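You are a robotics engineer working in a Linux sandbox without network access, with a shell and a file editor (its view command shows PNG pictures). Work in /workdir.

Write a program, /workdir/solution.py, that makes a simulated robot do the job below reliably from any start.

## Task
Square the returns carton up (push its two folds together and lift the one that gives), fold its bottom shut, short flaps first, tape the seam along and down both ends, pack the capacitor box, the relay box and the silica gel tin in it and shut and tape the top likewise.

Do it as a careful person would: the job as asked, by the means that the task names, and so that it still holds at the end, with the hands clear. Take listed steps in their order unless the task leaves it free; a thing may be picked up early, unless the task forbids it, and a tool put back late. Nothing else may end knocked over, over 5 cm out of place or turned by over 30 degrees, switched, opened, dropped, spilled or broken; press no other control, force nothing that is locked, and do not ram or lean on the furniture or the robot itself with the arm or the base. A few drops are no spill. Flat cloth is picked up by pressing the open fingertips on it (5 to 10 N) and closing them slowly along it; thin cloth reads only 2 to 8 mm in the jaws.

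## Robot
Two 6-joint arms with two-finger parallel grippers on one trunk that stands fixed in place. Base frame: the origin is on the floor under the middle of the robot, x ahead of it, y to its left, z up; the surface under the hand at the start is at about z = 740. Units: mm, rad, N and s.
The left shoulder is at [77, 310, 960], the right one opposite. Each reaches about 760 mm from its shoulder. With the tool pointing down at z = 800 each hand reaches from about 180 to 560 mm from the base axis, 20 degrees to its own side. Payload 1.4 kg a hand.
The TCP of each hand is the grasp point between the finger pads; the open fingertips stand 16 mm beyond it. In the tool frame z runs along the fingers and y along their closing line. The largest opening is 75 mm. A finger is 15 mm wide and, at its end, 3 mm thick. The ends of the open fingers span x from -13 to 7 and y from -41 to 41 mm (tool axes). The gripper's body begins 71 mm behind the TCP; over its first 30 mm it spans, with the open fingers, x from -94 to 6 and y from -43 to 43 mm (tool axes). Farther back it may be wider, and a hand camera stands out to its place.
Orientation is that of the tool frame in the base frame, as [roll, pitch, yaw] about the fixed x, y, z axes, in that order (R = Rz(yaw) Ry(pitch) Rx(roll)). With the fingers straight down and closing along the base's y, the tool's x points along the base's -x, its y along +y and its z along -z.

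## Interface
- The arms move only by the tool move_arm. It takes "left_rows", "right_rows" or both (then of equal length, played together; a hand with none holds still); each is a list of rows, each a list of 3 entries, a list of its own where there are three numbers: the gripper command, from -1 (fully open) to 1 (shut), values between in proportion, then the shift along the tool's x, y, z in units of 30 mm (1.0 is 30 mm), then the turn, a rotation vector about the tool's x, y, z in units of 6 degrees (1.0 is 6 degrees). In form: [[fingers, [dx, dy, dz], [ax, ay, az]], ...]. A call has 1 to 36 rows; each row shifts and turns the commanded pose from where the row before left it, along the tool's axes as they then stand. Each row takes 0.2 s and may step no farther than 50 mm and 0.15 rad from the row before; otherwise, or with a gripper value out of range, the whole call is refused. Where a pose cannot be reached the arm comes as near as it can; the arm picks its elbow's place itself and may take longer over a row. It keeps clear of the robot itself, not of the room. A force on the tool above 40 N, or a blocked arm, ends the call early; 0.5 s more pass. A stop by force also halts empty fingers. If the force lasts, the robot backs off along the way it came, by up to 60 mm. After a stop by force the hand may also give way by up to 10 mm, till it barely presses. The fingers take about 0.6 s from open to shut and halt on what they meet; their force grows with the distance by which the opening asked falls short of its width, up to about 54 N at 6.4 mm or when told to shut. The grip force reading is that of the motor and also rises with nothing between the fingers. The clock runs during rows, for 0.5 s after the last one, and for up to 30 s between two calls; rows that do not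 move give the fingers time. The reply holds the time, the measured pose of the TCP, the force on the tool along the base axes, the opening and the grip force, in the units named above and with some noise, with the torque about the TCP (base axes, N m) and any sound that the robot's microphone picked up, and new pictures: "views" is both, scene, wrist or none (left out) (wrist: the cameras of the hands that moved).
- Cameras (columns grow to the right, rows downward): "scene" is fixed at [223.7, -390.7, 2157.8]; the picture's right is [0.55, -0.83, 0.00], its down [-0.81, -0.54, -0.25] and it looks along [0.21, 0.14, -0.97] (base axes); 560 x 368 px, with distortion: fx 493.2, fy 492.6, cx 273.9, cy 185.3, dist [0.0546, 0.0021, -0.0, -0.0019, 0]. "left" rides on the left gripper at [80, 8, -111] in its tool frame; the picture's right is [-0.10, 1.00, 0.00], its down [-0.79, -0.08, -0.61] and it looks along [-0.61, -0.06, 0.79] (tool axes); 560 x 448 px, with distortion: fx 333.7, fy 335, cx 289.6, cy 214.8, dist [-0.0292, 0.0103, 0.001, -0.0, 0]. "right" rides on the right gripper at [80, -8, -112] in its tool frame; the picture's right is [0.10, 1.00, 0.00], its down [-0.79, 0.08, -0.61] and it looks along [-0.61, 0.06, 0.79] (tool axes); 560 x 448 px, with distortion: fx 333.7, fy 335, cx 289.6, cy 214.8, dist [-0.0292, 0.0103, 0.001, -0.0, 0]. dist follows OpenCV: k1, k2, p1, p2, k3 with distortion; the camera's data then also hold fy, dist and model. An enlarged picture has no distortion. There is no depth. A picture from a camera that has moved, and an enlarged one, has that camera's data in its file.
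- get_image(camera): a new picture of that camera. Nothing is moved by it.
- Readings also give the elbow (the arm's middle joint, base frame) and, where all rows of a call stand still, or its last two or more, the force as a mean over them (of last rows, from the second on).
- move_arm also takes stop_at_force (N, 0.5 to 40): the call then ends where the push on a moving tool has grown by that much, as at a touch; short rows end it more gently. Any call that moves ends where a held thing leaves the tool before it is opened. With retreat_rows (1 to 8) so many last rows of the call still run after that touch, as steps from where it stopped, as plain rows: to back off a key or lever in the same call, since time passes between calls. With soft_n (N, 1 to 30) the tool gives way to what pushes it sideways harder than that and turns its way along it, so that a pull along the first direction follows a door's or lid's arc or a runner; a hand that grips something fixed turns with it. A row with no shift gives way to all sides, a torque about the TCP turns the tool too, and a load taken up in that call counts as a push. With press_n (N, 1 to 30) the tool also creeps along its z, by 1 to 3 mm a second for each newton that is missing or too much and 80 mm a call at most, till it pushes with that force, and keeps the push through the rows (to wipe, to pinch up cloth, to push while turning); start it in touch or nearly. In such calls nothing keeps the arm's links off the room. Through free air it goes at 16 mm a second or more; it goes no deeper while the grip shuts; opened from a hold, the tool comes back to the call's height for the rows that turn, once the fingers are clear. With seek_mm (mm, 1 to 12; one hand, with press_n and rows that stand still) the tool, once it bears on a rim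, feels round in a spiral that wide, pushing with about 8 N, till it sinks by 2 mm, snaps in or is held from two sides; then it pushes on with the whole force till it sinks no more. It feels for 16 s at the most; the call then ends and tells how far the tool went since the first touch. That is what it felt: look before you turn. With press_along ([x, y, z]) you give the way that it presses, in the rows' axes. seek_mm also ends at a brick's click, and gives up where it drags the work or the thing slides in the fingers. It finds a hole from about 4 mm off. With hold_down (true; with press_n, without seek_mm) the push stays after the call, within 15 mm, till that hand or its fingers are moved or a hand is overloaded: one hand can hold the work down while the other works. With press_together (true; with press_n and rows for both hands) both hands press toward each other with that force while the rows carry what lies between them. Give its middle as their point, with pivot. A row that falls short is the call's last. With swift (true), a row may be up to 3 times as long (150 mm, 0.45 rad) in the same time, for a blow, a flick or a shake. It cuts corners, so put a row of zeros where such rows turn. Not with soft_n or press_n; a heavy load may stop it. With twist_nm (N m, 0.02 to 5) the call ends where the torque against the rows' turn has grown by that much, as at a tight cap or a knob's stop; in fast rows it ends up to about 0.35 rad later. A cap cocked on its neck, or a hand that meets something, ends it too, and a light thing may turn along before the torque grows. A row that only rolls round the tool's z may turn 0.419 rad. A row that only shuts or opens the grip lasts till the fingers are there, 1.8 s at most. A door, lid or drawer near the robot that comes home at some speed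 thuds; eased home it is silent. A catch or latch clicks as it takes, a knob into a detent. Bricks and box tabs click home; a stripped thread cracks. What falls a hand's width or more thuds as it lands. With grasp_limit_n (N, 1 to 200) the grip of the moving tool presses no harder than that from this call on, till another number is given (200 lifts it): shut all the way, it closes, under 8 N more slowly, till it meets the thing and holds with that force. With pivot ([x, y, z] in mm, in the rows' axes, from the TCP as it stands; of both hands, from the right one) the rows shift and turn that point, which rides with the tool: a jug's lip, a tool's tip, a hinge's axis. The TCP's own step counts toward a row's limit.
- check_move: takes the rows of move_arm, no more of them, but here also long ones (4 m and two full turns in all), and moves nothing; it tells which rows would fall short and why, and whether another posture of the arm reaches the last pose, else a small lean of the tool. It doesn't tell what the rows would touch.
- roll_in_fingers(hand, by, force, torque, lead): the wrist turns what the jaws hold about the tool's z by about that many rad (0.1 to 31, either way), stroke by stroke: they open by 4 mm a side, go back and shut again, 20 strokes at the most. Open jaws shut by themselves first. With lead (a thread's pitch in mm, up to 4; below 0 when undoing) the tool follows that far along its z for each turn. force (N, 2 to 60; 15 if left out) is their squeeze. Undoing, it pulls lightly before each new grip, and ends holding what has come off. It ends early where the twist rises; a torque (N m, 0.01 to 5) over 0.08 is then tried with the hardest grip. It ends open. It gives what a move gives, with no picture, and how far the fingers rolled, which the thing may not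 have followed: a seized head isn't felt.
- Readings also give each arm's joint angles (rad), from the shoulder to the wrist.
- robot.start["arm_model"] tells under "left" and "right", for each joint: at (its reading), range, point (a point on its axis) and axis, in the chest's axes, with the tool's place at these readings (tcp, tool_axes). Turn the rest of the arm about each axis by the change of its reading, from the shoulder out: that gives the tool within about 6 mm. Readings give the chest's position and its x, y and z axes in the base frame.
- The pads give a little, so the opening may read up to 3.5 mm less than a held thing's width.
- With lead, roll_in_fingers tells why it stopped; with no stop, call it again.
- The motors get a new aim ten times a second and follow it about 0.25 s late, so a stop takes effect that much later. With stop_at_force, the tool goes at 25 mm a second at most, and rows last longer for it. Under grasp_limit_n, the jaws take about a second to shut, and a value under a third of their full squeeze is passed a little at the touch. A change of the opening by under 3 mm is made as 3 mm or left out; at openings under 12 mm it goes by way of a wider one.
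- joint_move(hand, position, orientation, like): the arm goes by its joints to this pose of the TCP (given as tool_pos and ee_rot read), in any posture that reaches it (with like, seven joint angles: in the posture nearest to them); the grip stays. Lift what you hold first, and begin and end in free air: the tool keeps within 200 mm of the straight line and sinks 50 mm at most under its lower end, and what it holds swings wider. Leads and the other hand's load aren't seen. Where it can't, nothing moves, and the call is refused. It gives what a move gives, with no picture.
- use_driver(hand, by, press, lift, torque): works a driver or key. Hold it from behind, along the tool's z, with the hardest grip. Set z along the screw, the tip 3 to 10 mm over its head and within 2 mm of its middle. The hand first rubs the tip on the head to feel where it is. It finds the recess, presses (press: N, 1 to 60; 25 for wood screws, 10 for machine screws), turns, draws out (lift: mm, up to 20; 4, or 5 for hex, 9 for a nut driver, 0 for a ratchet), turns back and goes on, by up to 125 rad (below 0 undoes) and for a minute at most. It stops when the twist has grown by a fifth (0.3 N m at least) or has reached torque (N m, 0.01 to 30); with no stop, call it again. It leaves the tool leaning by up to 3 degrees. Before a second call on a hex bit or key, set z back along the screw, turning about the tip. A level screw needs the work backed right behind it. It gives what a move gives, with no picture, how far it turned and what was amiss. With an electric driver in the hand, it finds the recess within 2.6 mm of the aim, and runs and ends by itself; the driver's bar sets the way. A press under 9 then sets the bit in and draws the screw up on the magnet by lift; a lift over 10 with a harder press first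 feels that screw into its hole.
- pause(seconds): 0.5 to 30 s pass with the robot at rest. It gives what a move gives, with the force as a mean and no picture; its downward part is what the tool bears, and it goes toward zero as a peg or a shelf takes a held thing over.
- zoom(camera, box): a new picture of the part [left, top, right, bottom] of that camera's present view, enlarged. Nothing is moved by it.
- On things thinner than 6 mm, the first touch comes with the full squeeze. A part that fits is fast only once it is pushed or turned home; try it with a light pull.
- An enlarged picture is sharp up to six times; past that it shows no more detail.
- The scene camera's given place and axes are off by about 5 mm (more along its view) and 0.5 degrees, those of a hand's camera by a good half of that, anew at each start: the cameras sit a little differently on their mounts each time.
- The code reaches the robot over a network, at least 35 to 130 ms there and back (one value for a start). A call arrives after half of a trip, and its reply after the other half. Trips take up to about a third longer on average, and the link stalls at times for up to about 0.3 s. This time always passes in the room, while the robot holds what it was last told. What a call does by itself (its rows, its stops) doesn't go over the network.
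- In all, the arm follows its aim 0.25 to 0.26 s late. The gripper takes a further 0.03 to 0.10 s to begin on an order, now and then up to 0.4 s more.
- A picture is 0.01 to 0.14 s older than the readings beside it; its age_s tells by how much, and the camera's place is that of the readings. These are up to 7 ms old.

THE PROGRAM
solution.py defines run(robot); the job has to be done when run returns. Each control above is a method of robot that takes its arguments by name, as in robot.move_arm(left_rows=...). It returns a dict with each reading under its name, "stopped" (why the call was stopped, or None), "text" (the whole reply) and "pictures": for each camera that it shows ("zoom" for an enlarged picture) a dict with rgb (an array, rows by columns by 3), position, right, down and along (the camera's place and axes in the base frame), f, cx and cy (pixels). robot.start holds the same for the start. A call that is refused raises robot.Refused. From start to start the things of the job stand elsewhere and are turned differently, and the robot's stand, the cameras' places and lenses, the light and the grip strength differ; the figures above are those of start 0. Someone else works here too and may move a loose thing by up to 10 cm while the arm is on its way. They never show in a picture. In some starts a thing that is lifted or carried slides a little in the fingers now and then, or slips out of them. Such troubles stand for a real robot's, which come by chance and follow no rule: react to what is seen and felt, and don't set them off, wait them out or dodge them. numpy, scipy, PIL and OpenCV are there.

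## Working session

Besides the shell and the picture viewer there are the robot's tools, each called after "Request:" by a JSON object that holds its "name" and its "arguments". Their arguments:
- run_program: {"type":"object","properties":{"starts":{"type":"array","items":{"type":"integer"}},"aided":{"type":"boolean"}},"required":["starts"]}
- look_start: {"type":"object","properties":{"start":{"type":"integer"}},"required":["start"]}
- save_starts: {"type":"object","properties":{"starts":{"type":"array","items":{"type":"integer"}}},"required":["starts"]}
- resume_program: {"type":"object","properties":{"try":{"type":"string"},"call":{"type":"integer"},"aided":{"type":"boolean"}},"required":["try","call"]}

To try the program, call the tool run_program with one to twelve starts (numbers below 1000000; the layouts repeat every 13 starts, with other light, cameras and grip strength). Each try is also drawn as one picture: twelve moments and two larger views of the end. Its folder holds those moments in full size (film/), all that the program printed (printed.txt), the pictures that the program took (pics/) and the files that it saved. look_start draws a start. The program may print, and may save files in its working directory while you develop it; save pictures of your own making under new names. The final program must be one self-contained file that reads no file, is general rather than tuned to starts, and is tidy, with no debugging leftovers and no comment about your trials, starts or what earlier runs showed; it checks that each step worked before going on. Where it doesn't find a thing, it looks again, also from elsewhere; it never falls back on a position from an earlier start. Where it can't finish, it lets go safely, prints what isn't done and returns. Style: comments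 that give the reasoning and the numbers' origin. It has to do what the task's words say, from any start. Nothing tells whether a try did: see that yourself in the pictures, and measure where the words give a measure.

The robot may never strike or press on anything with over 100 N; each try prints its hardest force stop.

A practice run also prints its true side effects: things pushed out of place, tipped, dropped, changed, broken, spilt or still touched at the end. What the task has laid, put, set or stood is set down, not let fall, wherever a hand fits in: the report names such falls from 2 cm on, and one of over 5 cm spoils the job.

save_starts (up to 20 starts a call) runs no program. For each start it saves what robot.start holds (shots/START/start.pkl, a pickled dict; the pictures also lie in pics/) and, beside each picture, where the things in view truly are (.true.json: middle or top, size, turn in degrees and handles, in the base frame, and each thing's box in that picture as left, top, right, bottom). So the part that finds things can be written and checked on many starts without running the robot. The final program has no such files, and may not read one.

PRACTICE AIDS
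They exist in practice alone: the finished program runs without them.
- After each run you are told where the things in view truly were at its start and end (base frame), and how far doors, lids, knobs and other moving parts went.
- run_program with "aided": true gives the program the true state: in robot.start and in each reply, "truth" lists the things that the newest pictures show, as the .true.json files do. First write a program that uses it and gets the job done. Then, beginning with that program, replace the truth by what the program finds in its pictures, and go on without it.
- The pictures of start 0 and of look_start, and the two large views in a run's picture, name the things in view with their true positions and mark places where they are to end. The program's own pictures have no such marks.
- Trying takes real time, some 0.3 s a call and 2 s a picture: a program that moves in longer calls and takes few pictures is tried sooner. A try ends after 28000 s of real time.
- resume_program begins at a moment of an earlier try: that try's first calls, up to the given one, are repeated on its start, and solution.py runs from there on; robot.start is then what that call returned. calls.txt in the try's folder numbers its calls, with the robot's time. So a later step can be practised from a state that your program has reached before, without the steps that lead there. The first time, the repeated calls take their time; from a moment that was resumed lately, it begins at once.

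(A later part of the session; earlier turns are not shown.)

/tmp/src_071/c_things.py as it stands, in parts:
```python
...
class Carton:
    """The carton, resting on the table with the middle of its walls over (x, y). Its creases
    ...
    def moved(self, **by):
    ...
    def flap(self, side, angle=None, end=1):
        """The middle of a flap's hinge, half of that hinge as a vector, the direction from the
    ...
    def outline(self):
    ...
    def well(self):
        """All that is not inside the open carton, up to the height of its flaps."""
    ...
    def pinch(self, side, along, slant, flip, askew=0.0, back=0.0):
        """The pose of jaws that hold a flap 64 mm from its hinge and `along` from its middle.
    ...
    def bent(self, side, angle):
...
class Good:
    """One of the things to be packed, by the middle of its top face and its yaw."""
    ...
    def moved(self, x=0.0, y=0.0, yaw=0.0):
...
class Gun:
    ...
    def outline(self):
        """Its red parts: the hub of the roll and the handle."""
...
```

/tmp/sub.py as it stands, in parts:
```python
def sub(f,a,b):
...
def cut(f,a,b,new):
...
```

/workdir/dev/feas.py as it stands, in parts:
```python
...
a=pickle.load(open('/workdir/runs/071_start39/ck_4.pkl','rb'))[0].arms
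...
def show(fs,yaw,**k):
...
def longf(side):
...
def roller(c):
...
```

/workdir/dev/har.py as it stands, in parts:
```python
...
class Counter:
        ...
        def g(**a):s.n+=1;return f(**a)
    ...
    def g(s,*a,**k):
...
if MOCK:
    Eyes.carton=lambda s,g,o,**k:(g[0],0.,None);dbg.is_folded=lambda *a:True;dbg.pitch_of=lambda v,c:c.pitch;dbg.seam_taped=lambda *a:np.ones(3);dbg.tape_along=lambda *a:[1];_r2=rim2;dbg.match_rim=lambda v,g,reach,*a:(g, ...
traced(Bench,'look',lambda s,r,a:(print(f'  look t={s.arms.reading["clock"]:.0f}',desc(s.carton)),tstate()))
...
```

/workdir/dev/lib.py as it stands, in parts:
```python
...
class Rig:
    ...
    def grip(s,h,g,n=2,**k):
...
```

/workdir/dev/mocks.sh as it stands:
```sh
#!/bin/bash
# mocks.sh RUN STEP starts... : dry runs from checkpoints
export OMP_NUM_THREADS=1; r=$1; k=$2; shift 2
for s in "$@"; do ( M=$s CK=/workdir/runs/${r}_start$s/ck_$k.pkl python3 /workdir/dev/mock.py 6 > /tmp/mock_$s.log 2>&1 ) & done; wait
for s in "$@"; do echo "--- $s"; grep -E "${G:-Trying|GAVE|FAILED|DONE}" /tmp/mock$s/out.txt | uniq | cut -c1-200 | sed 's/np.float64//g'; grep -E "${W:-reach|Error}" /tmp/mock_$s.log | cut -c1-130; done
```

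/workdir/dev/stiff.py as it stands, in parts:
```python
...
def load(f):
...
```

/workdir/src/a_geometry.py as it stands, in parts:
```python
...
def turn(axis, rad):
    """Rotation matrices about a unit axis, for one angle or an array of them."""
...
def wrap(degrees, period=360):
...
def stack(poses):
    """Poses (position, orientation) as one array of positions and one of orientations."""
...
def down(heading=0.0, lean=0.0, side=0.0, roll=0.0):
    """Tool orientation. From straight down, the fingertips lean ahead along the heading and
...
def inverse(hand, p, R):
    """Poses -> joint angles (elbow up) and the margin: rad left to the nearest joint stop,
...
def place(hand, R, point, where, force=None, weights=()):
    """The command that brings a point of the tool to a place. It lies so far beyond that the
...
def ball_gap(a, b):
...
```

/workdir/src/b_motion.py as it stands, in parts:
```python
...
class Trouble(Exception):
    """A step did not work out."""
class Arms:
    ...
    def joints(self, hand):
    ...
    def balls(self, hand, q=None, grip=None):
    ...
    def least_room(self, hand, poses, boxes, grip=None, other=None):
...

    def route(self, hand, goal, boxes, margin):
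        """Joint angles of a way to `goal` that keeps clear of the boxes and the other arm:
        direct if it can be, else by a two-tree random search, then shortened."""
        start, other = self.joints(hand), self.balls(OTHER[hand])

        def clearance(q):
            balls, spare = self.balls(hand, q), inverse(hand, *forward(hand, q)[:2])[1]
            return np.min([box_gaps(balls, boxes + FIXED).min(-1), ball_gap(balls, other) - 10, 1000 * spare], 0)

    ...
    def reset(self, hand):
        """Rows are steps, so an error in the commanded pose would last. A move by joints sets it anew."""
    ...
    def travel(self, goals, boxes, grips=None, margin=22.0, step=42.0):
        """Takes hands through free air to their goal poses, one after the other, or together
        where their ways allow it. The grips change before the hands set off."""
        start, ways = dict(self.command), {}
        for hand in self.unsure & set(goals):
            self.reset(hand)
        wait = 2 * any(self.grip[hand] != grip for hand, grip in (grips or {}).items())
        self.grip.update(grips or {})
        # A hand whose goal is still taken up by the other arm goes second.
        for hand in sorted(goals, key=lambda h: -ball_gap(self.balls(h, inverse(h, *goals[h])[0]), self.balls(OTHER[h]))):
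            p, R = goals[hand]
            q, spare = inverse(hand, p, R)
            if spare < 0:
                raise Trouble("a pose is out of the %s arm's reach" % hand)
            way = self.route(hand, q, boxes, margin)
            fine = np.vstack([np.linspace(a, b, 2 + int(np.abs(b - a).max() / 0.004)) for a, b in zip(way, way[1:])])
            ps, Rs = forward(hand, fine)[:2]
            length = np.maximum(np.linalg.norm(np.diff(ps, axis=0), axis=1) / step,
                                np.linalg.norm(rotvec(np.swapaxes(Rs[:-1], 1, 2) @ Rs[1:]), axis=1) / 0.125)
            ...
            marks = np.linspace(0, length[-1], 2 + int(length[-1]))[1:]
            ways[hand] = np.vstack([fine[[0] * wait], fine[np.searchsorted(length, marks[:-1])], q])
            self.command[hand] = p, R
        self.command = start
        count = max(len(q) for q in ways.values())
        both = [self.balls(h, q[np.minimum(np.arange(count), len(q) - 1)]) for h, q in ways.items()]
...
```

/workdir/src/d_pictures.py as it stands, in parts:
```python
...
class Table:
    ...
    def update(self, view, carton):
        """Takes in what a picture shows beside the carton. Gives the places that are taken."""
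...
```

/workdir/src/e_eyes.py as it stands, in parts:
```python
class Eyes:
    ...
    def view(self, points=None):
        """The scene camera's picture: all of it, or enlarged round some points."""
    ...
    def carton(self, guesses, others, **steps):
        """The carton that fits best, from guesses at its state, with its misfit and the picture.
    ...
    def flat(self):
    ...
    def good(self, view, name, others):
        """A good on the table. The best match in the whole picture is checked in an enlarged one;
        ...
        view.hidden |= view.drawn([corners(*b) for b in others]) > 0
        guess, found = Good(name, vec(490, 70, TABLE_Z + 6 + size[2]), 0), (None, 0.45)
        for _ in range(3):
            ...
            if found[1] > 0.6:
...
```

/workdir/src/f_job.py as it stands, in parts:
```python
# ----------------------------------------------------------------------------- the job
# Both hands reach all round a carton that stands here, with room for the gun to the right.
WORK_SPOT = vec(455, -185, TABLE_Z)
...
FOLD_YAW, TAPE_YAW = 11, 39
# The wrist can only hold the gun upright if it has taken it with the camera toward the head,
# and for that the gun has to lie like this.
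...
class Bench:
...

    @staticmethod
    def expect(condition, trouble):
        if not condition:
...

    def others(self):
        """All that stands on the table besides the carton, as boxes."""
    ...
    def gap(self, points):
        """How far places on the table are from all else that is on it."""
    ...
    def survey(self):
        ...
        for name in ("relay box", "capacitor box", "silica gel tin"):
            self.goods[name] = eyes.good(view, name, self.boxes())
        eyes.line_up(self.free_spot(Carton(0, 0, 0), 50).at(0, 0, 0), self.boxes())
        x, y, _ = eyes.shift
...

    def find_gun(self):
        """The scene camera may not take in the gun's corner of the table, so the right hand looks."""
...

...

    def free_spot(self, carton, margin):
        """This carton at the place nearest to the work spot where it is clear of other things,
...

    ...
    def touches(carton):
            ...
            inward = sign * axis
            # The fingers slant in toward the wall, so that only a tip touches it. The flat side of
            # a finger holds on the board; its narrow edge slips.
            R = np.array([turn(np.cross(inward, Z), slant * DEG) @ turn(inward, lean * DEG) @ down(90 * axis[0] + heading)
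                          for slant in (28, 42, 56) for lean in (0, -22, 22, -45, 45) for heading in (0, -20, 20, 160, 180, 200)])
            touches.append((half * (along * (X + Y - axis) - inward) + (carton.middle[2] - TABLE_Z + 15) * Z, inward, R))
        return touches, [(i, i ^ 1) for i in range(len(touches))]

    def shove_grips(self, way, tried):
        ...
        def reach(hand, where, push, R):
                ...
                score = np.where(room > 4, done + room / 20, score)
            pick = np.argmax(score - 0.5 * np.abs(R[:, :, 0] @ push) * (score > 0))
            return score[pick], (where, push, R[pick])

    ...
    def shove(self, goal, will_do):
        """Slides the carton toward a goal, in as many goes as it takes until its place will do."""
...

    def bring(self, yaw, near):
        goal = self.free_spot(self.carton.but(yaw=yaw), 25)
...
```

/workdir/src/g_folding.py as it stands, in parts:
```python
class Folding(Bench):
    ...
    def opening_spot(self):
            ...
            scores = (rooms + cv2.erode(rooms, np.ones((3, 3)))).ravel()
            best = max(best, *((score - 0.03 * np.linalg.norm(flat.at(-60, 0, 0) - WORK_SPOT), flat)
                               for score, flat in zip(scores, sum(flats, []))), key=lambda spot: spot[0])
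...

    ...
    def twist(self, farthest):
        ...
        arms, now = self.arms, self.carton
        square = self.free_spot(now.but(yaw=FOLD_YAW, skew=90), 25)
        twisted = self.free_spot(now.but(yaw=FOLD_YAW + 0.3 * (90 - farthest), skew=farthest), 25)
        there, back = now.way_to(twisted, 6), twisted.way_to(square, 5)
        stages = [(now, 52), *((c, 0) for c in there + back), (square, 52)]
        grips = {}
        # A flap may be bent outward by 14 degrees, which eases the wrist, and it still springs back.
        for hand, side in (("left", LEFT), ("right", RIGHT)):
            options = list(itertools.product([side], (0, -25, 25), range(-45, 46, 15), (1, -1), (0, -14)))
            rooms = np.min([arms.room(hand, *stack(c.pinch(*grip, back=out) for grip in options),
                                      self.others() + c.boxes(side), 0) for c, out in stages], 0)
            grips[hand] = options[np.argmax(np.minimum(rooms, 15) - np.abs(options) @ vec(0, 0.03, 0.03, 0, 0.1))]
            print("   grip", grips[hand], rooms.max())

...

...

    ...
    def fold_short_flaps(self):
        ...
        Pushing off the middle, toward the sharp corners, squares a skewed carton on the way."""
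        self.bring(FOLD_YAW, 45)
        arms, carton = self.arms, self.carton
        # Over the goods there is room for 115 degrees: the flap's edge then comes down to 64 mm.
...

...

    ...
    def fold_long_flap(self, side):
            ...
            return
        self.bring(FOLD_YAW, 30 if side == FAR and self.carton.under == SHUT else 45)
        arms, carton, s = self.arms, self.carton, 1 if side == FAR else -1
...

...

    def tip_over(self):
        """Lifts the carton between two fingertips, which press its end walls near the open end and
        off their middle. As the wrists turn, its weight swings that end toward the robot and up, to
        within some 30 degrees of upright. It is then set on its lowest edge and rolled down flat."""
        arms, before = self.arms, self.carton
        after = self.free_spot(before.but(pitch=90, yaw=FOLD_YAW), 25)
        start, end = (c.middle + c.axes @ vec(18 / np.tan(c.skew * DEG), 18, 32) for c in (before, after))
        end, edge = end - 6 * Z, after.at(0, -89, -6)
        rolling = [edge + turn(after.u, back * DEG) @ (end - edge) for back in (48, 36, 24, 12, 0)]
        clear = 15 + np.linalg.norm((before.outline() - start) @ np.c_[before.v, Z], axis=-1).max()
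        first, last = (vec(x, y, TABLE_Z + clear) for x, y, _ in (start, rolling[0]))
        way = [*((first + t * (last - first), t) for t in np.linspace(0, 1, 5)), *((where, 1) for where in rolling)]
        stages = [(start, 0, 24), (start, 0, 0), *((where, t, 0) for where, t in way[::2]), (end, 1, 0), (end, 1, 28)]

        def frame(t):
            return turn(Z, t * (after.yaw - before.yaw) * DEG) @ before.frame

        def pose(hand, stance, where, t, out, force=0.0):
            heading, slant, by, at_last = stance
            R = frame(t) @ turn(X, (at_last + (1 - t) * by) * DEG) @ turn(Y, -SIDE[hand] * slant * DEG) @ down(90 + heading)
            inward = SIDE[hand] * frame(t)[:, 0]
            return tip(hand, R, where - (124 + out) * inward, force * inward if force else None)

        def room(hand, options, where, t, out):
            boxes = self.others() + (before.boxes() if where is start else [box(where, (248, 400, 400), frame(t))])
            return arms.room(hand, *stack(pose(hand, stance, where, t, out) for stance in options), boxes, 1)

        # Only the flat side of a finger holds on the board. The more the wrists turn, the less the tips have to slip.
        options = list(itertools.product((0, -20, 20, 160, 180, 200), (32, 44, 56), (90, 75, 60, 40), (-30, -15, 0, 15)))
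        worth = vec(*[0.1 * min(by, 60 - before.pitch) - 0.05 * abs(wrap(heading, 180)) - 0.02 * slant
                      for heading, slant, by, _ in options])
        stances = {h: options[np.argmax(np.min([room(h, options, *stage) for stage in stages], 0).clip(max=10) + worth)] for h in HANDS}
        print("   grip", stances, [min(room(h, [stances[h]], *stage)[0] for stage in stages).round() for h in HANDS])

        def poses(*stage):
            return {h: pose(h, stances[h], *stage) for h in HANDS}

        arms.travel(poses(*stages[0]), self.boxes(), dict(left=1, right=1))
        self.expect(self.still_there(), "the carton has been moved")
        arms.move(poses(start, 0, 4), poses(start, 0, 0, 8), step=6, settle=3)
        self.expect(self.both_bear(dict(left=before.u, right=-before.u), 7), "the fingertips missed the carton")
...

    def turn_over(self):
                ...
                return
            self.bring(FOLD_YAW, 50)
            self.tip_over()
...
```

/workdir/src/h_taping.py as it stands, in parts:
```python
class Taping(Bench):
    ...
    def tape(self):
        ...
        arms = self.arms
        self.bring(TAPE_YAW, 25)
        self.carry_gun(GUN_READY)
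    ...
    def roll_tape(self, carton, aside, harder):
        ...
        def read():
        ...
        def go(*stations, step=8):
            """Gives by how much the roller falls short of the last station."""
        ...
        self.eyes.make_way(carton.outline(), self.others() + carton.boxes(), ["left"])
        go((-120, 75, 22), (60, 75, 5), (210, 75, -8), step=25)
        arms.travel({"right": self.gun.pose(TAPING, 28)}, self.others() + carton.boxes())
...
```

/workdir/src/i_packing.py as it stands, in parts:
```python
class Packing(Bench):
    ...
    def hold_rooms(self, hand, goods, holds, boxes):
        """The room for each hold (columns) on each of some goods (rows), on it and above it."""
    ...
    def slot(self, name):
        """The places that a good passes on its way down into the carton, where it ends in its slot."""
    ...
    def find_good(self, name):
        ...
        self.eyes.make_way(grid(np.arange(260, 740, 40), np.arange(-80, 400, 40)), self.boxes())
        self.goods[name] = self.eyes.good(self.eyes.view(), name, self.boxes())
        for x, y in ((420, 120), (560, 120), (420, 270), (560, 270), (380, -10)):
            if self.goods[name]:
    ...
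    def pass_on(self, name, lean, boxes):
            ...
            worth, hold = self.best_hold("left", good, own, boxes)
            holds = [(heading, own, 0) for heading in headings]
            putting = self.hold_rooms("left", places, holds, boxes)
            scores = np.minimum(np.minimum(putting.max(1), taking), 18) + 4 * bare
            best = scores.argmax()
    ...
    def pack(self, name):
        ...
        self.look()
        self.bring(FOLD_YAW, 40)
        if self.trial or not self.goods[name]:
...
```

```bash
cd /workdir && export OMP_NUM_THREADS=1 && python3 - <<'E'
import sys; sys.path.insert(0,'dev')
from sub import *
cut('g_folding.py','    def tip_over(self):','        arms.travel(poses(*stages[0])','''    def tip_over(self):
        """Lifts the carton between two fingertips, which press its end walls toward the open end.
        Its weight swings that end toward the robot and up. Upside down, it is taken off the middle
        of those walls, so as to fall the right way; it then hangs some 30 degrees short of upright.
        It is set on its lowest edge and rolled down flat."""
        arms, before = self.arms, self.carton
        after = self.free_spot(before.but(pitch=90, yaw=FOLD_YAW), 25)
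        aside = 18 if before.pitch < 0 else 4
        start, end = (c.middle + c.axes @ vec(aside / np.tan(c.skew * DEG), aside, 34) for c in (before, after))
        end, edge = end - 6 * Z, after.at(0, -89, -6)
        rolling = [edge + turn(after.u, back * DEG) @ (end - edge) for back in np.linspace(14 + 1.8 * aside, 0, 5)]
        clear = 12 + np.linalg.norm((before.outline() - start) @ np.c_[before.v, Z], axis=-1).max()
        first, last = (vec(x, y, TABLE_Z + clear) for x, y, _ in (start, rolling[0]))
        way = [*((first + t * (last - first), t) for t in np.linspace(0, 1, 5)), *((where, 1) for where in rolling)]
        stages = [(start, 0, 24), (start, 0, 0), *((where, t, 0) for where, t in way[::2]), (end, 1, 0), (end, 1, 28)]

        def frame(t):
            return turn(Z, t * (after.yaw - before.yaw) * DEG) @ before.frame

        def pose(hand, stance, where, t, out, force=0.0):
            heading, slant, by, at_last = stance
            R = frame(t) @ turn(X, (at_last + (1 - t) * by) * DEG) @ turn(Y, -SIDE[hand] * slant * DEG) @ down(90 + heading)
            inward = SIDE[hand] * frame(t)[:, 0]
            return tip(hand, R, where - (124 + out) * inward, force * inward if force else None)

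        def room(hand, options, where, t, out):
            boxes = self.others() + (before.boxes() if where is start else [box(where, (248, 400, 400), frame(t))])
            return arms.room(hand, *pose(hand, options.T, where, t, out), boxes, 1)

        # The flat side of a finger holds best on the board, and the more the wrists turn along, the less the tips have to slip.
        options = vec(*itertools.product(range(0, 360, 20), (26, 38, 50), (0, 30, 60, 90), range(-30, 46, 15)))
        headings, slants, turns, _ = options.T
        worth = 0.05 * (np.minimum(turns, 60 - before.pitch) - np.abs(wrap(headings, 180))) - 0.02 * slants
        stances = {h: options[np.argmax(np.min([room(h, options, *stage) for stage in stages], 0).clip(max=12) + worth)] for h in HANDS}
        print("   grip", stances, [min(room(h, stances[h][None], *stage)[0] for stage in stages).round() for h in HANDS])

        def poses(*stage):
            return {h: pose(h, stances[h], *stage) for h in HANDS}

''')
sub('f_job.py','''            # The fingers slant in toward the wall, so that only a tip touches it. The flat side of
            # a finger holds on the board; its narrow edge slips.
            R = np.array([turn(np.cross(inward, Z), slant * DEG) @ turn(inward, lean * DEG) @ down(90 * axis[0] + heading)
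                          for slant in (28, 42, 56) for lean in (0, -22, 22, -45, 45) for heading in (0, -20, 20, 160, 180, 200)])
''','''            # The fingers slant in toward the wall, so that only a tip touches it.
            slant, lean, heading = vec(*itertools.product((24, 38, 52), (0, -22, 22, -45, 45), range(0, 360, 30))).T
            R = turn(np.cross(inward, Z), slant * DEG) @ turn(inward, lean * DEG) @ down(heading)
''')
sub('f_job.py','''            pick = np.argmax(score - 0.5 * np.abs(R[:, :, 0] @ push) * (score > 0))
''','''            # The flat side of a finger holds better on the board than its narrow edge does.
            pick = np.argmax(score - 0.5 * np.abs(R[:, :, 0] @ push) * (score > 0))
''')
sub('f_job.py','''            self.goods[name] = eyes.good(view, name, self.boxes())
''','''            self.goods[name] = self.spot_good(view, name)
''')
sub('f_job.py','''    def find_gun(self):''','''    def spot_good(self, view, name):
        floor = box((self.table.near - 200, 0, TABLE_Z + 45), (400, 1600, 2))  # glare on it can pass for a white box
        return self.eyes.good(view, name, self.boxes() + [floor])

    def find_gun(self):''')
sub('e_eyes.py','(None, 0.45)','(None, 0.3)')
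sub('i_packing.py','''self.eyes.good(self.eyes.view(), name, self.boxes())
        for x, y in ((420, 120), (560, 120), (420, 270), (560, 270), (380, -10)):''','''self.spot_good(self.eyes.view(), name)
        for x, y in ((480, 120), (630, 120), (630, 280), (480, 280), (330, 200), (340, 40), (560, -10)):''')
sub('i_packing.py','''            holds = [(heading, own, 0) for heading in headings]
''','''            # A good that comes down tilted by 12 degrees turns flat in the jaws.
            holds = [(heading, own - tilt, 0) for tilt in (0, 12) for heading in headings]
''')
sub('i_packing.py','''            putting = self.hold_rooms("left", places, holds, boxes)
''','''            putting = self.hold_rooms("left", places, holds, boxes).clip(max=18) - [0.4 * (own - lean) for _, lean, _ in holds]
''')
sub('h_taping.py','go((-120, 75, 22), (60, 75, 5), (210, 75, -8), step=25)','go((-120, 75, 22), (40, 70, 12), (190, 45, 12), step=25)')
E
sed -i 's/grep -E "${W:-reach|Error}" \/tmp\/mock_$s.log | cut -c1-130/grep -E "${W:-reach|Error}" \/tmp\/mock_$s.log | head -8 | cut -c1-130/' dev/mocks.sh
time G="Trying|GAVE|FAILED|DONE|grip \{'left': array\(\[[^]]*,[^]]*,[^]]*,|grip -?[0-9] " dev/mocks.sh 071 1 39 40 41 42 43 44 46 47 48 49 50
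```

```text
--- 39
   grip {'left': array([  0.,  38.,  60., -15.]), 'right': array([220.,  38.,  30.,  30.])} [(13.0), (11.0)]
   grip {'left': array([  0.,  38.,  90., -15.]), 'right': array([ 0., 38., 30., 30.])} [(13.0), (13.0)]
DONE
--- 40
   grip {'left': array([  0.,  38.,  60., -15.]), 'right': array([ 0., 38., 30., 30.])} [(13.0), (11.0)]
   grip {'left': array([  0.,  38.,  90., -15.]), 'right': array([ 0., 38., 30., 30.])} [(13.0), (13.0)]
DONE
--- 41
   grip {'left': array([200.,  50.,  60., -30.]), 'right': array([ 0., 38.,  0., 30.])} [(15.0), (10.0)]
   grip {'left': array([  0.,  38.,  90., -15.]), 'right': array([ 0., 38., 30., 30.])} [(13.0), (13.0)]
DONE
WARN reach left 0.02 [-41.6  56.6 122.6 -87.1 -21.5  84. ]   after   fold_long_flap:231
--- 42
   grip {'left': array([  0.,  38.,  60., -15.]), 'right': array([200.,  50.,  30.,  45.])} [(13.0), (12.0)]
   grip {'left': array([  0.,  38.,  90., -15.]), 'right': array([ 0., 38., 30., 30.])} [(13.0), (13.0)]
   grip 9 (0, 30, 0) [330. -10. 786.] 0 (0, 30, 0)
DONE
--- 43
   grip {'left': array([ 0., 38., 60.,  0.]), 'right': array([340.,  26.,   0.,  30.])} [(13.0), (1.0)]
Trying to fold the bottom's short flaps: a pose is out of the right arm's reach.
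GAVE UP fold the bottom's short flaps
--- 44
   grip {'left': array([  0.,  38.,  60., -15.]), 'right': array([ 0., 38., 30., 30.])} [(13.0), (11.0)]
   grip {'left': array([  0.,  38.,  90., -15.]), 'right': array([ 0., 38., 30., 30.])} [(13.0), (13.0)]
   grip 8 (180, 40, 20) [390.  50. 786.] 150 (180, 40, 0)
DONE
--- 46
   grip {'left': array([  0.,  38.,  60., -15.]), 'right': array([ 0., 38., 30., 30.])} [(13.0), (11.0)]
   grip {'left': array([  0.,  38.,  90., -15.]), 'right': array([ 0., 38., 30., 30.])} [(13.0), (13.0)]
DONE
--- 47
   grip {'left': array([  0.,  38.,  60., -15.]), 'right': array([200.,  50.,  30.,  45.])} [(13.0), (12.0)]
   grip {'left': array([  0.,  38.,  90., -15.]), 'right': array([ 0., 38., 30., 30.])} [(13.0), (11.0)]
DONE
WARN reach left 0.02 [-44.2  59.2 118.9 -87.  -18.8  86.5]   after   fold_long_flap:231
--- 48
   grip {'left': array([  0.,  38.,  60., -15.]), 'right': array([ 0., 38.,  0., 45.])} [(13.0), (9.0)]
   grip {'left': array([  0.,  38.,  90., -15.]), 'right': array([ 0., 38., 30., 30.])} [(13.0), (13.0)]
   grip 8 (180, 40, 0) [330. 140. 786.] 0 (0, 28, 0)
DONE
WARN reach left 0.02 [-43.2  59.2 118.8 -86.9 -19.8  86.6]   after   fold_long_flap:231
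--- 49
   grip {'left': array([  0.,  38.,  60., -15.]), 'right': array([ 0., 38., 30., 30.])} [(13.0), (9.0)]
   grip {'left': array([  0.,  38.,  90., -15.]), 'right': array([ 0., 38., 30., 30.])} [(13.0), (13.0)]
DONE
--- 50
   grip {'left': array([  0.,  38.,  60., -15.]), 'right': array([200.,  50.,  30.,  45.])} [(13.0), (12.0)]
   grip {'left': array([  0.,  38.,  90., -15.]), 'right': array([ 0., 38., 30., 30.])} [(13.0), (13.0)]
DONE
real	1m21.545s
user	2m36.813s
sys	0m3.024s
```

```bash
cd /workdir && export OMP_NUM_THREADS=1 && grep -E "grip|look" /tmp/mock43/out.txt | head -8 | cut -c1-220; cat > /tmp/t6.py <<'E'
import sys; sys.path.insert(0,'/workdir/dev')
from feas import *
import feas
j=pickle.load(open(f'/workdir/runs/071_start43/ck_1.pkl','rb'))[0];j.table.near=224
feas.XS=range(360,511,25);feas.YS=range(-290,-169,20)
def short(hand,heads,slants,stages,tilts=(10,20,0,30)):
  def f(carton):
    def pose(stance,angle,off=3.):
        heading,tilt,slant=stance
        hinge,half,out,normal=carton.bent(LEFT,angle).bent(RIGHT,angle).flap(LEFT if hand=='left' else RIGHT)
        R=turn(carton.v,-SIDE[hand]*slant*DEG)@turn(carton.u,tilt*DEG)@down(carton.yaw-heading*SIDE[hand])
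        return hinge+66*out-off*normal-R@FINGERTIP,R
    o=vec(*itertools.product(heads,tilts,slants))
    bx=carton.bent(LEFT,125).bent(RIGHT,125).boxes()+[box(carton.at(200*SIDE[hand],0,300),(400,600,600),carton.frame)]
    return np.min([a.room(hand,*pose(o.T,*s),bx,1) for s in stages],0).max()
  return f
S1=((0,45),(0,),(30,),(55,));S2=((65,30),(90,),(125,))
for yaw in (11,0):
  show(dict(gap=lambda c:j.gap(c.rim()).min(),first=short('right',(0,15),(30,40,20),S1),last=short('right',(60,75,90,45,105,30),(20,10,30,40),S2),far=longf(FAR),near=longf(NEAR)),yaw)
show(dict(gap=lambda c:j.gap(c.rim()).min(),astride=astride,beside=beside,rollerB=roller,rollerT=lambda c:roller(c.but(under=SHUT))),39,flaps=SHUT)
E
python3 /tmp/t6.py; python3 dev/mont.py runs/071_start43 'pics/002_scene.png' 1 1.4
```

```text
  look t=58 C(420,-360,y2,p0,s2)
  look t=102 C(417,-272,y2,p0,s86)
   grip {'left': array([ 0., 38., 60.,  0.]), 'right': array([340.,  26.,   0.,  30.])} [np.float64(13.0), np.float64(1.0)]
  look t=121 C(455,-255,y11,p90,s86)
   grip {'left': array([ 0., 20., 40.]), 'right': array([ 0., 30., 40.])} {'left': array([90., 20., 40.]), 'right': array([105.,  10.,  20.])} [2, -6]
  look t=129 C(455,-255,y11,p90,s86)
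   grip {'left': array([ 0., 20., 40.]), 'right': array([ 0., 30., 40.])} {'left': array([90., 20., 40.]), 'right': array([105.,  10.,  20.])} [2, -6]
  look t=135 C(455,-255,y11,p90,s86)
yaw 11  rows x=[360, 385, 410, 435, 460, 485, 510] cols y=[-290, -270, -250, -230, -210, -190, -170]
    gap                            first                          last                           far                            near                           
360   85  67  51  38  18   4   6 | -40 -52 -36 -18  -2  15  28 |  -8  -9  -8  -8  -3  10  10 |  -9  -9  -9  -9  -9  -9  -9 |  -9  -9  -9  -9  -9  -9  -9
385   74  56  38  20   8 -11 -20 | -53 -44 -36 -21  -3  15  29 |  -6  -7 -11  -7  -5   9  10 |  -9  -9  -9  -9  -9  -9  -9 |  -9  -9  -9  -9  -9  -9  -9
410   63  45  27   9  -9 -26 -40 | -47 -41 -29 -13   4  21  29 |  -7  -7  -9  -7  -1  10  10 |  -9  -9  -9  -9  -9  -9  -9 |  -9  -9  -9  -9  -9  -9  -9
435   54  34  16  -2 -20 -37 -46 | -41 -30 -18  -4  10  24  29 |  -8  -6  -8  -6   1  10  10 |  -9  -9  -9  -9  -9  -9  -9 |  -9  -9  -9  -9  -9  -9  -9
460   55  37  19   1 -16 -34 -44 | -38 -29 -14   0  13  20  30 |  -6  -5  -7  -6   2  10  10 |  -9  -9  -9  -9  -9  -9  -9 |  -9  -9  -9  -9  -9  -9  -9
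485   60  41  23   5 -13 -30 -43 | -31 -25 -15  -2   9  16  24 |  -7  -5  -6  -5   3   7  10 |  -9  -9  -9  -9  -9  -9  -9 |  -9  -9  -9  -9  -9  -9  -9
510   65  46  28   9  -9 -28 -38 | -25 -21 -11  -4   4  12  15 |  -7  -9  -5  -0   4   8   9 |  -9  -9  -9  -9  -9  -9  -9 |  -9  -9  -9  -9  -9  -9  -9
yaw 0  rows x=[360, 385, 410, 435, 460, 485, 510] cols y=[-290, -270, -250, -230, -210, -190, -170]
    gap                            first                          last                           far                            near                           
360   85  68  50  32  15   4 -18 | -20  -3  14  24  33  33  33 |  -9  -4   9  10  10  11  11 |  -9  -9  -9  -9  -9  -9  -9 |  -9  -9  -9  -9  -9  -9  -9
385   75  57  39  21   3 -13 -31 | -20  -2  16  29  33  33  33 |  -7  -4  10  10  10  11  11 |  -9  -9  -9  -9  -9  -9  -9 |  -9  -9  -9  -9  -9  -9  -9
410   68  48  29  10  -8 -26 -42 | -10   6  22  33  33  33  33 | -10   2  10  10  10  10  11 |  -9  -9  -9  -9  -9  -9  -9 |  -9  -9  -9  -9  -9  -9  -9
435   68  48  28  10  -8 -26 -42 |   2  16  24  33  33  33  33 |  -5   4  10  10  10  10  10 |  -9  -9  -9  -9  -9  -9  -9 |  -9  -9  -9  -9  -9  -9  -9
460   67  48  28  10  -8 -26 -42 |  10  22  29  33  33  33  33 |   0   8  10  10  10  10  10 | -11  -9  -9  -9  -9  -9  -9 |  -9  -9  -9  -9  -9  -9  -9
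485   67  48  28   9  -9 -26 -42 |   9  19  29  33  33  33  33 |   3  10  10  10  10  10  10 | -21 -16 -12  -9  -9  -9  -9 |  -9  -9  -9  -9  -9  -9  -9
510   67  47  28   9  -9 -26 -42 |   8  18  22  26  28  31  33 |   4   9   9  10  10  10  10 | -31 -27 -23 -19 -15 -12  -9 |  -7  -1  -9  -9  -9  -9  -9
yaw 39  rows x=[360, 385, 410, 435, 460, 485, 510] cols y=[-290, -270, -250, -230, -210, -190, -170]
    gap                            astride                        beside                         rollerB                        rollerT                        
360   90  76  64  50  39  26  13 |  -4  -4   2  10  17  25  32 |  13  19  25  31  36  41  46 |  -6   4  -2  -6  -6  -5  -5 |  -6   4  -2  -6  -6  -5  -5
385   76  60  45  34  17   8  -4 |  -4  -4  -2   5  13  20  27 |   5  11  17  23  28  33  37 |  -5   5  15  22  22  21  19 |  -5   5  15  22  22  21  19
410   60  45  30  14   8 -13 -17 |  -4  -4  -4  -0   7  14  21 |  -3   3   9  14  19  24  28 |  -1   8  18  27  37  43  41 |  -1   8  18  22  22  22  22
435   48  30  13   4 -18 -26 -40 |  -4  -4  -4  -4   1   8  15 |  -4  -4  -0   5  10  14  18 |   4  13  22  31  36  39  42 |   4  13  22  27  27  27  27
460   37  19   1 -14 -31 -44 -52 |  -4  -4  -4  -4  -4   2   8 |  -4  -4  -4  -4   0   4   8 |   4  11  16  22  27  31  34 |  10  17  25  32  40  42  42
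485   26   8 -10 -26 -42 -50 -62 |  -4  -4  -4  -4  -4  -4   1 |  -4  -4  -4  -4  -4  -4  -2 |  -4   2   8  13  17  21  25 |  12  18  24  29  34  38  42
510   11  10  -8 -23 -41 -56 -51 |  -4  -4  -4  -4  -4  -4  -4 |  -4  -4  -4  -4  -4  -4  -4 | -13  -7  -2   3   7  11  15 |   3   8  14  19  23  27  31
1 pics
```

View /tmp/a.png

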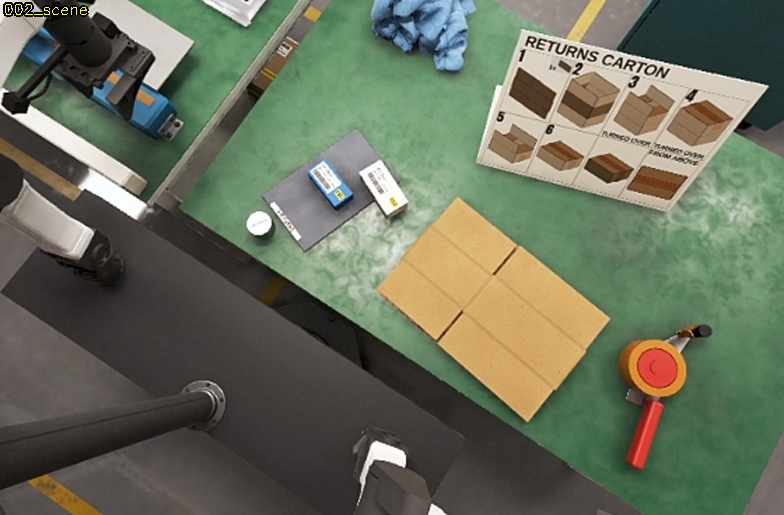

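```bash
cd /workdir && export OMP_NUM_THREADS=1 && cat > /tmp/t7.py <<'E'
exec(open('/tmp/t6.py').read().split('for yaw in (11,0)')[0])
feas.XS=range(385,486,25);feas.YS=range(-270,-149,20)
def longr(side):
    s=1 if side==FAR else -1;grip=(103*s,-74*s,-s)
    def f(c):
        return a.least_room('left',[c.bent(side,g).pinch(side,*grip,back=b) for g,b in((0,52),(0,0),(40,0),(60,0),(80,0),(50,58))],[],0)
    return f
def back(c):
    def p(heading,height):return place("right",down(c.yaw+heading,39,0,180),vec(-53,0,-25),c.at(0,-38,c.top()-6+height))
    sw=[b for angle in (0,16,32,48) for b in c.bent(FAR,angle).boxes()[6:7]]
    return max(a.least_room('right',[p(h,u) for u in(48,-12)],sw,1) for h in range(92,50,-6))
def packr(c):
    j.carton=c;o=[]
    for name in Good.SIZES:
        way=j.slot(name);holds=list(itertools.product((0,180),range(10,36,5),(0,-6,6,-12,12)))
        rooms=a.room("right",*stack(g.pose(h) for g in way for h in holds),c.well(),-.6).reshape(len(way),-1)
        o.append((np.minimum(rooms[:4].min(0),20)+np.minimum(rooms[4:].min(0),6)).max())
    return min(o)
T=lambda f:lambda c:f(c.but(under=SHUT))
for yaw in (11,4,-3):
  show(dict(far=longr(FAR),near=longr(NEAR),farT=T(longr(FAR)),nearT=T(longr(NEAR))),yaw)
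  show(dict(back=back,backT=T(back),pack=T(packr),shortT=T(short('right',(0,15),(30,40,20),S1))),yaw)
E
python3 /tmp/t7.py
```

```text
yaw 11  rows x=[385, 410, 435, 460, 485] cols y=[-270, -250, -230, -210, -190, -170, -150]
    far                            near                           farT                           nearT                          
385   36  32  28  24  20  17  13 |  57  53  50  48  45  44  40 |  13   7   2  -4  -9 -15 -20 |  37  33  29  26  23  20  18
410   39  36  32  28  25  21  18 |  59  56  53  49  45  41  37 |  18  12   7   2  -3  -8 -13 |  44  40  37  33  30  28  26
435   29  35  36  33  29  26  23 |  52  53  49  46  42  38  34 |  23  18  13   8   3  -2  -6 |  48  48  44  41  38  36  34
460   19  25  29  34  34  31  28 |  42  48  47  43  40  36  32 |  28  23  18  14   9   5   1 |  38  44  47  43  40  36  32
485    9  14  19  23  27  30  33 |  32  37  43  41  37  33  30 |  19  24  25  20  16  12   8 |  28  34  39  41  37  33  30
yaw 11  rows x=[385, 410, 435, 460, 485] cols y=[-270, -250, -230, -210, -190, -170, -150]
    back                           backT                          pack                           shortT                         
385   19  18  18  16  15  15  15 |  19  18  18  16  15  15  15 |  10  11  12  13  13  13  13 | -43 -37 -21  -3  16  29  34
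410   19  18  18  16  15  15  15 |  19  18  18  16  15  15  15 |   8   9  10  12  13  13  13 | -35 -22 -10   5  21  30  34
435   19  18  17  16  16  15  15 |  19  18  17  16  16  15  15 |   7   7   7   7   8   9  10 | -27 -19  -5  10  24  30  33
460   18  18  17  16  16  15  15 |  18  18  17  16  16  15  15 |   7   7   7   7   7   7   7 | -22 -10   3  16  24  30  33
485   18  18  17  16  16  15  15 |  18  18  17  16  16  15  15 |   1   2   3   4   4   5   3 | -21  -8   6  19  25  29  33
yaw 4  rows x=[385, 410, 435, 460, 485] cols y=[-270, -250, -230, -210, -190, -170, -150]
    far                            near                           farT                           nearT                          
385   33  35  31  27  24  20  17 |  47  44  40  37  33  29  25 |  16  10   5   0  -5  -9 -14 |  47  44  40  37  33  29  25
410   24  29  34  32  28  25  22 |  44  40  37  34  30  26  22 |  21  16  11   6   2  -3  -7 |  44  40  37  34  30  26  22
435   14  19  24  28  32  30  28 |  38  38  34  31  27  24  20 |  23  22  17  13   8   4   1 |  34  38  34  31  27  24  20
460    4   9  13  17  21  24  27 |  28  34  32  28  25  22  18 |  13  18  23  19  15  11   8 |  24  30  32  28  25  22  18
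485   -7  -2   2   6  10  13  16 |  18  23  28  26  23  19  16 |   2   7  12  16  20  19  15 |  14  20  25  26  23  19  16
yaw 4  rows x=[385, 410, 435, 460, 485] cols y=[-270, -250, -230, -210, -190, -170, -150]
    back                           backT                          pack                           shortT                         
385   18  16  15  15  15  15  13 |  18  16  15  15  15  15  13 |  12  13  13  13  13  13  12 | -21  -2  15  29  34  34  34
410   17  16  15  15  15  15  12 |  17  16  15  15  15  15  12 |  12  13  13  13  13  13  12 | -10   4  20  31  34  34  34
435   16  16  15  15  15  15  11 |  16  16  15  15  15  15  11 |   7   9  11  13  13  13  12 |  -3  12  26  32  34  34  34
460   16  16  15  15  15  15  12 |  16  16  15  15  15  15  12 |   7   7   7   7   7   8   8 |   8  21  28  33  33  33  33
485   16  16  15  15  15  15  14 |  16  16  15  15  15  15  14 |   6   7   7   7   6   5   4 |  13  24  29  33  33  33  33
yaw -3  rows x=[385, 410, 435, 460, 485] cols y=[-270, -250, -230, -210, -190, -170, -150]
    far                            near                           farT                           nearT                          
385   17  22  27  31  29  26  23 |  32  29  26  22  19  15  11 |  21  16  11   6   2  -2  -6 |  32  29  26  22  19  15  11
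410    7  12  17  21  25  28  29 |  29  26  23  20  16  13   9 |  17  22  17  13   9   5   2 |  29  26  23  20  16  13   9
435   -3   2   6  10  13  16  18 |  23  23  20  17  14  11   7 |   6  11  16  20  16  12   9 |  20  23  20  17  14  11   7
460  -13  -9  -5  -1   2   5   6 |  13  18  18  15  12   9   5 |  -4   0   5   9  12  16  17 |  10  15  18  15  12   9   5
485  -24 -20 -16 -12  -9  -7  -6 |   2   8  12  13  10   7   4 | -15 -11  -6  -3   1   4   6 |  -0   5  10  13  10   7   4
yaw -3  rows x=[385, 410, 435, 460, 485] cols y=[-270, -250, -230, -210, -190, -170, -150]
    back                           backT                          pack                           shortT                         
385   15  15  15  14  13  11  11 |  15  15  15  14  13  11  11 |  13  13  13  12  12   6  -1 |  15  29  34  34  34  34  34
410   15  15  15  15  13  12  10 |  15  15  15  15  13  12  10 |  13  13  13  13  12   9   0 |  20  32  34  34  34  34  34
435   15  15  15  15  13  14   9 |  15  15  15  15  13  14   9 |  13  13  13  13  12  11   5 |  27  34  34  34  34  34  34
460   15  15  15  15  12  15   8 |  15  15  15  15  12  15   8 |   8  10  11  13  12  11   6 |  29  33  33  34  34  34  34
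485   15  15  15  15  12  15  10 |  15  15  15  15  12  15  10 |   7   7   7   7   7   6   2 |  31  33  33  33  33  33  33
```

```bash
cd /workdir && export OMP_NUM_THREADS=1 && python3 - <<'E'
import sys; sys.path.insert(0,'dev')
from sub import *
cut('f_job.py','# Both hands reach all round','# The wrist can only','''# Places (x, y, yaw) where both hands reach all round the carton, for folding and packing and for
# taping. The best comes first; the others lie ever farther to the right, away from the goods.
FOLD_SPOTS = np.linspace((450, -190, 5), (420, -265, -1), 16)
TAPE_SPOTS = np.linspace((450, -180, 39), (385, -245, 39), 14)
''')
cut('f_job.py','    def free_spot(','    @staticmethod\n    def touches','''    def placed(self, carton, spots):
        """This carton at each of the spots, and well on the table."""
        return [carton.but(x=max(x, self.table.near + 110), y=y, yaw=yaw) for x, y, yaw in spots]

    def free_spot(self, carton, spots=FOLD_SPOTS):
        return max(self.placed(carton, spots), key=lambda carton: min(self.gap(carton.rim()).min(), 20))

''')
cut('f_job.py','    def bring(',None,'''    def bring(self, spots):
        """Sees to it that the carton stands at one of the spots, more exactly so after a failure."""
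        places, near = self.placed(self.carton, spots), 20 if self.trial else 28
        self.shove(self.free_spot(self.carton, spots), lambda carton: min(map(carton.off, places)) < near)
''')
sub('f_job.py','self.free_spot(Carton(0, 0, 0), 50)','self.free_spot(Carton(0, 0, 0))')
sub('g_folding.py','''        square = self.free_spot(now.but(yaw=FOLD_YAW, skew=90), 25)
        twisted = self.free_spot(now.but(yaw=FOLD_YAW + 0.3 * (90 - farthest), skew=farthest), 25)
''','''        square = self.free_spot(now.but(skew=90))
        twisted = self.free_spot(now.but(skew=farthest)).moved(yaw=0.3 * (90 - farthest))
''')
sub('g_folding.py','flat.at(-60, 0, 0) - WORK_SPOT','flat.at(-60, 0, 0)[:2] - FOLD_SPOTS[0, :2]')
sub('g_folding.py','''        self.bring(FOLD_YAW, 45)
''','''        self.bring(FOLD_SPOTS)
''')
sub('g_folding.py','self.bring(FOLD_YAW, 30 if side == FAR and self.carton.under == SHUT else 45)','self.bring(FOLD_SPOTS)')
sub('g_folding.py','self.free_spot(before.but(pitch=90, yaw=FOLD_YAW), 25)','self.free_spot(before.but(pitch=90))')
sub('g_folding.py','self.bring(FOLD_YAW, 50)','self.bring(FOLD_SPOTS)')
sub('h_taping.py','self.bring(TAPE_YAW, 25)','self.bring(TAPE_SPOTS)')
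sub('i_packing.py','self.bring(FOLD_YAW, 40)','self.bring(FOLD_SPOTS)')
sub('/workdir/dev/har.py',"Eyes.carton=lambda s,g,o,**k:(g[0],0.,None)","Eyes.carton=lambda s,g,o,**k:(g[0].but(skew=float(os.environ.get('SK',86))) if g[0].skew==86 else g[0],0.,None)")
E
grep -n "FOLD_YAW\|TAPE_YAW\|WORK_SPOT" src/*.py dev/har.py
time SK=72 G="Trying|GAVE|FAILED|DONE|grip [({]" dev/mocks.sh 071 1 40 43 44 | grep -vE "grip \((0|180), [0-9]+, -?[0-9]+\)"; SK=104 G="Trying|GAVE|FAILED|DONE|grip \([13]," dev/mocks.sh 071 1 41 43
```

```text
--- 40
   grip {'left': array([  0.,  50.,  60., -15.]), 'right': array([340.,  50.,  30.,  45.])} [(20.0), (13.0)]
   grip (3, 0, -45, -1, -14) 3.3836695772681646
   grip (1, 0, 30, 1, 0) 35.12065853972506
   grip {'left': array([ 0., 10., 40.]), 'right': array([ 0., 20., 30.])} {'left': array([90., 20., 30.]), 'right': array([90., 10., 30.])} [7, 10]
   grip {'left': array([ 20.,  38.,  90., -15.]), 'right': array([ 0., 38., 30., 30.])} [(12.0), (13.0)]
   grip {'left': array([ 0., 10., 30.]), 'right': array([ 0., 10., 30.])} {'left': array([60., 20., 30.]), 'right': array([60., 10., 30.])} [14, 15]
DONE
--- 43
   grip {'left': array([ 0., 38., 60.,  0.]), 'right': array([220.,  38.,  30.,  15.])} [(13.0), (5.0)]
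   grip (3, 0, -45, -1, -14) -15.925895066836176
   grip (1, 0, 15, 1, 0) 35.120658539725085
   grip {'left': array([ 0., 20., 40.]), 'right': array([ 0., 20., 30.])} {'left': array([90., 20., 40.]), 'right': array([90., 10., 30.])} [2, 10]
   grip {'left': array([ 20.,  50.,  90., -15.]), 'right': array([ 0., 38.,  0., 45.])} [(12.0), (12.0)]
   grip {'left': array([ 0., 10., 40.]), 'right': array([ 0., 10., 30.])} {'left': array([90., 10., 40.]), 'right': array([60., 10., 30.])} [9, 15]
DONE
WARN reach left -0.17 [-57.1  63.2  13.8  80.5  42.  -77.7]   after   take_flaps:105 t=1
WARN reach left -0.17 [-57.1  63.2  13.8  80.5  42.  -77.7]   after   twist:138 t=133 | 
--- 44
   grip {'left': array([ 0., 38., 60.,  0.]), 'right': array([340.,  50.,  30.,  45.])} [(13.0), (13.0)]
   grip (3, 0, -45, -1, -14) 3.3836695772681646
   grip (1, 0, 30, 1, 0) 35.12065853972506
   grip {'left': array([ 0., 10., 40.]), 'right': array([ 0., 20., 30.])} {'left': array([90., 20., 30.]), 'right': array([90., 10., 30.])} [7, 10]
   grip {'left': array([  0.,  50.,  90., -15.]), 'right': array([ 0., 38., 30., 30.])} [(17.0), (13.0)]
   grip {'left': array([ 0., 10., 30.]), 'right': array([ 0., 10., 30.])} {'left': array([60., 20., 30.]), 'right': array([60., 10., 30.])} [14, 15]
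DONE
--- 41
   grip (3, 0, -45, -1, -14) 16.676191000718802
   grip (1, 0, 30, 1, 0) 34.69804194668467
DONE
--- 43
   grip (3, 25, -45, -1, -14) -0.12348341435009047
   grip (1, 0, 15, 1, 0) 32.190088072066246
Trying to square it up: a pose is out of the left arm's reach.
   grip (3, 25, -45, -1, -14) -0.12348341435009047
   grip (1, 0, 15, 1, 0) 32.190088072066246
Trying to square it up: a pose is out of the left arm's reach.
   grip (3, 25, -45, -1, -14) -0.12348341435009047
   grip (1, 0, 15, 1, 0) 32.190088072066246
Trying to square it up: a pose is out of the left arm's reach.
   grip (3, 25, -45, -1, -14) -0.12348341435009047
   grip (1, 0, 15, 1, 0) 30.865903392716888
Trying to square it up: a pose is out of the left arm's reach.
   grip (3, 0, -45, -1, -14) -1.281012363789955
   grip (1, 0, 30, 1, 0) 30.293867779272652
Trying to square it up: a pose is out of the left arm's reach.
GAVE UP square it up
WARN reach right -0.1 [-65.2 -15.9 115.7  93.8  -6.3  28.6]   after   back_off:30 STOP t
WARN reach right -0.1 [-65.2 -15.9 115.7  93.8  -6.3  28.6]   after   back_off:29 t=141 
WARN reach right -0.1 [-65.2 -15.9 115.7  93.8  -6.3  28.6]   after   back_off:30 STOP t
WARN reach right -0.1 [-65.2 -15.9 115.7  93.8  -6.3  28.6]   after   back_off:29 t=163 
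real	0m24.454s
user	0m45.272s
sys	0m0.602s
```

```bash
cd /workdir && export OMP_NUM_THREADS=1 && python3 - <<'E'
import sys; sys.path.insert(0,'dev')
from sub import *
cut('b_motion.py','    def route(','        def clearance','''    def route(self, hand, goal, other, boxes, margin):
        """Joint angles of a way to `goal` that keeps clear of the boxes and the other arm's balls:
        direct if it can be, else by a two-tree random search, then shortened."""
        start = self.joints(hand)

''')
cut('b_motion.py','        start, ways = dict(self.command), {}','            fine = np.vstack','''        ways, ends = {}, {}
        for hand, goal in goals.items():
            ends[hand], spare = inverse(hand, *goal)
            if spare < 0:
                raise Trouble("a pose is out of the %s arm's reach" % hand)
        for hand in self.unsure & set(goals):
            self.reset(hand)
        wait = 2 * any(self.grip[hand] != grip for hand, grip in (grips or {}).items())
        self.grip.update(grips or {})
        # A hand whose goal is still taken up by the other arm goes second.
        for hand in sorted(goals, key=lambda h: -ball_gap(self.balls(h, ends[h]), self.balls(OTHER[h]))):
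            other = OTHER[hand]
            way = self.route(hand, ends[hand], self.balls(other, ends[other] if ways else None), boxes, margin)
''')
sub('b_motion.py','''marks[:-1])], q])
            self.command[hand] = p, R
        self.command = start
''','''marks[:-1])], ends[hand]])
''')
sub('g_folding.py','''by 14 degrees, which''','''by up to 24 degrees, which''')
sub('g_folding.py','(0, -25, 25), range(-45, 46, 15), (1, -1), (0, -14)','(0, -25, 25, 45), range(-60, 46, 15), (1, -1), (0, -12, -24)')
sub('g_folding.py','vec(0, 0.03, 0.03, 0, 0.1))]','vec(0, 0.03, 0.03, 0, 0.2))]')
sub('g_folding.py','np.minimum(rooms, 15) - np.abs(options)','np.minimum(rooms, 12) - np.abs(options)')
E
SK=72 G="Trying|GAVE|FAILED|DONE|grip \([13]," dev/mocks.sh 071 1 40 43; SK=104 G="Trying|GAVE|FAILED|DONE|grip \([13]," dev/mocks.sh 071 1 41 43; cat dev/sum.py
```

```text
--- 40
   grip (3, 0, -30, -1, -24) 22.167622349808482
   grip (1, 0, 15, 1, 0) 34.77048713427431
DONE
--- 43
   grip (3, 0, -60, -1, -24) 5.517333257844854
   grip (1, 0, 15, 1, 0) 34.77048713427426
DONE
--- 41
   grip (3, 0, -45, -1, -12) 31.36671052700227
   grip (1, 0, 15, 1, 0) 34.16645288575267
DONE
--- 43
   grip (3, 0, -45, -1, -24) 18.60956917484239
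   grip (1, 0, 15, 1, 0) 34.16645288575272
DONE
# sum.py RUN: one short block per start
import sys,glob,re
for d in sorted(glob.glob(f'/workdir/runs/{int(sys.argv[1]):03d}_start*'),key=lambda d:int(d.split('start')[1])):
    n=int(d.split('start')[1])
    try:L=open(d+'/out.txt',errors='replace').read().split('\n')
    except OSError:L=open(d+'/printed.txt',errors='replace').read().split('\n')
    step='';o=[]
    for l in L:
        if l.startswith('== '):step=l.split()[1];last=l
        if l.startswith('Trying'):o.append(step+':'+l.split(': ',1)[1][:60])
        if l.startswith(('FAILED','GAVE','DONE','END','Not done','The carton')):o.append(l[:90])
        if 'taped' in l[:12]:o.append(l.strip().replace('np.float64','')[:30])
    m=[]
    for x in o:
        if m and m[-1][0]==x:m[-1][1]+=1
        else:m.append([x,1])
    print(f'{n} L{n%13}:',' | '.join(x+(f' x{k}' if k>1 else '') for x,k in m))
```

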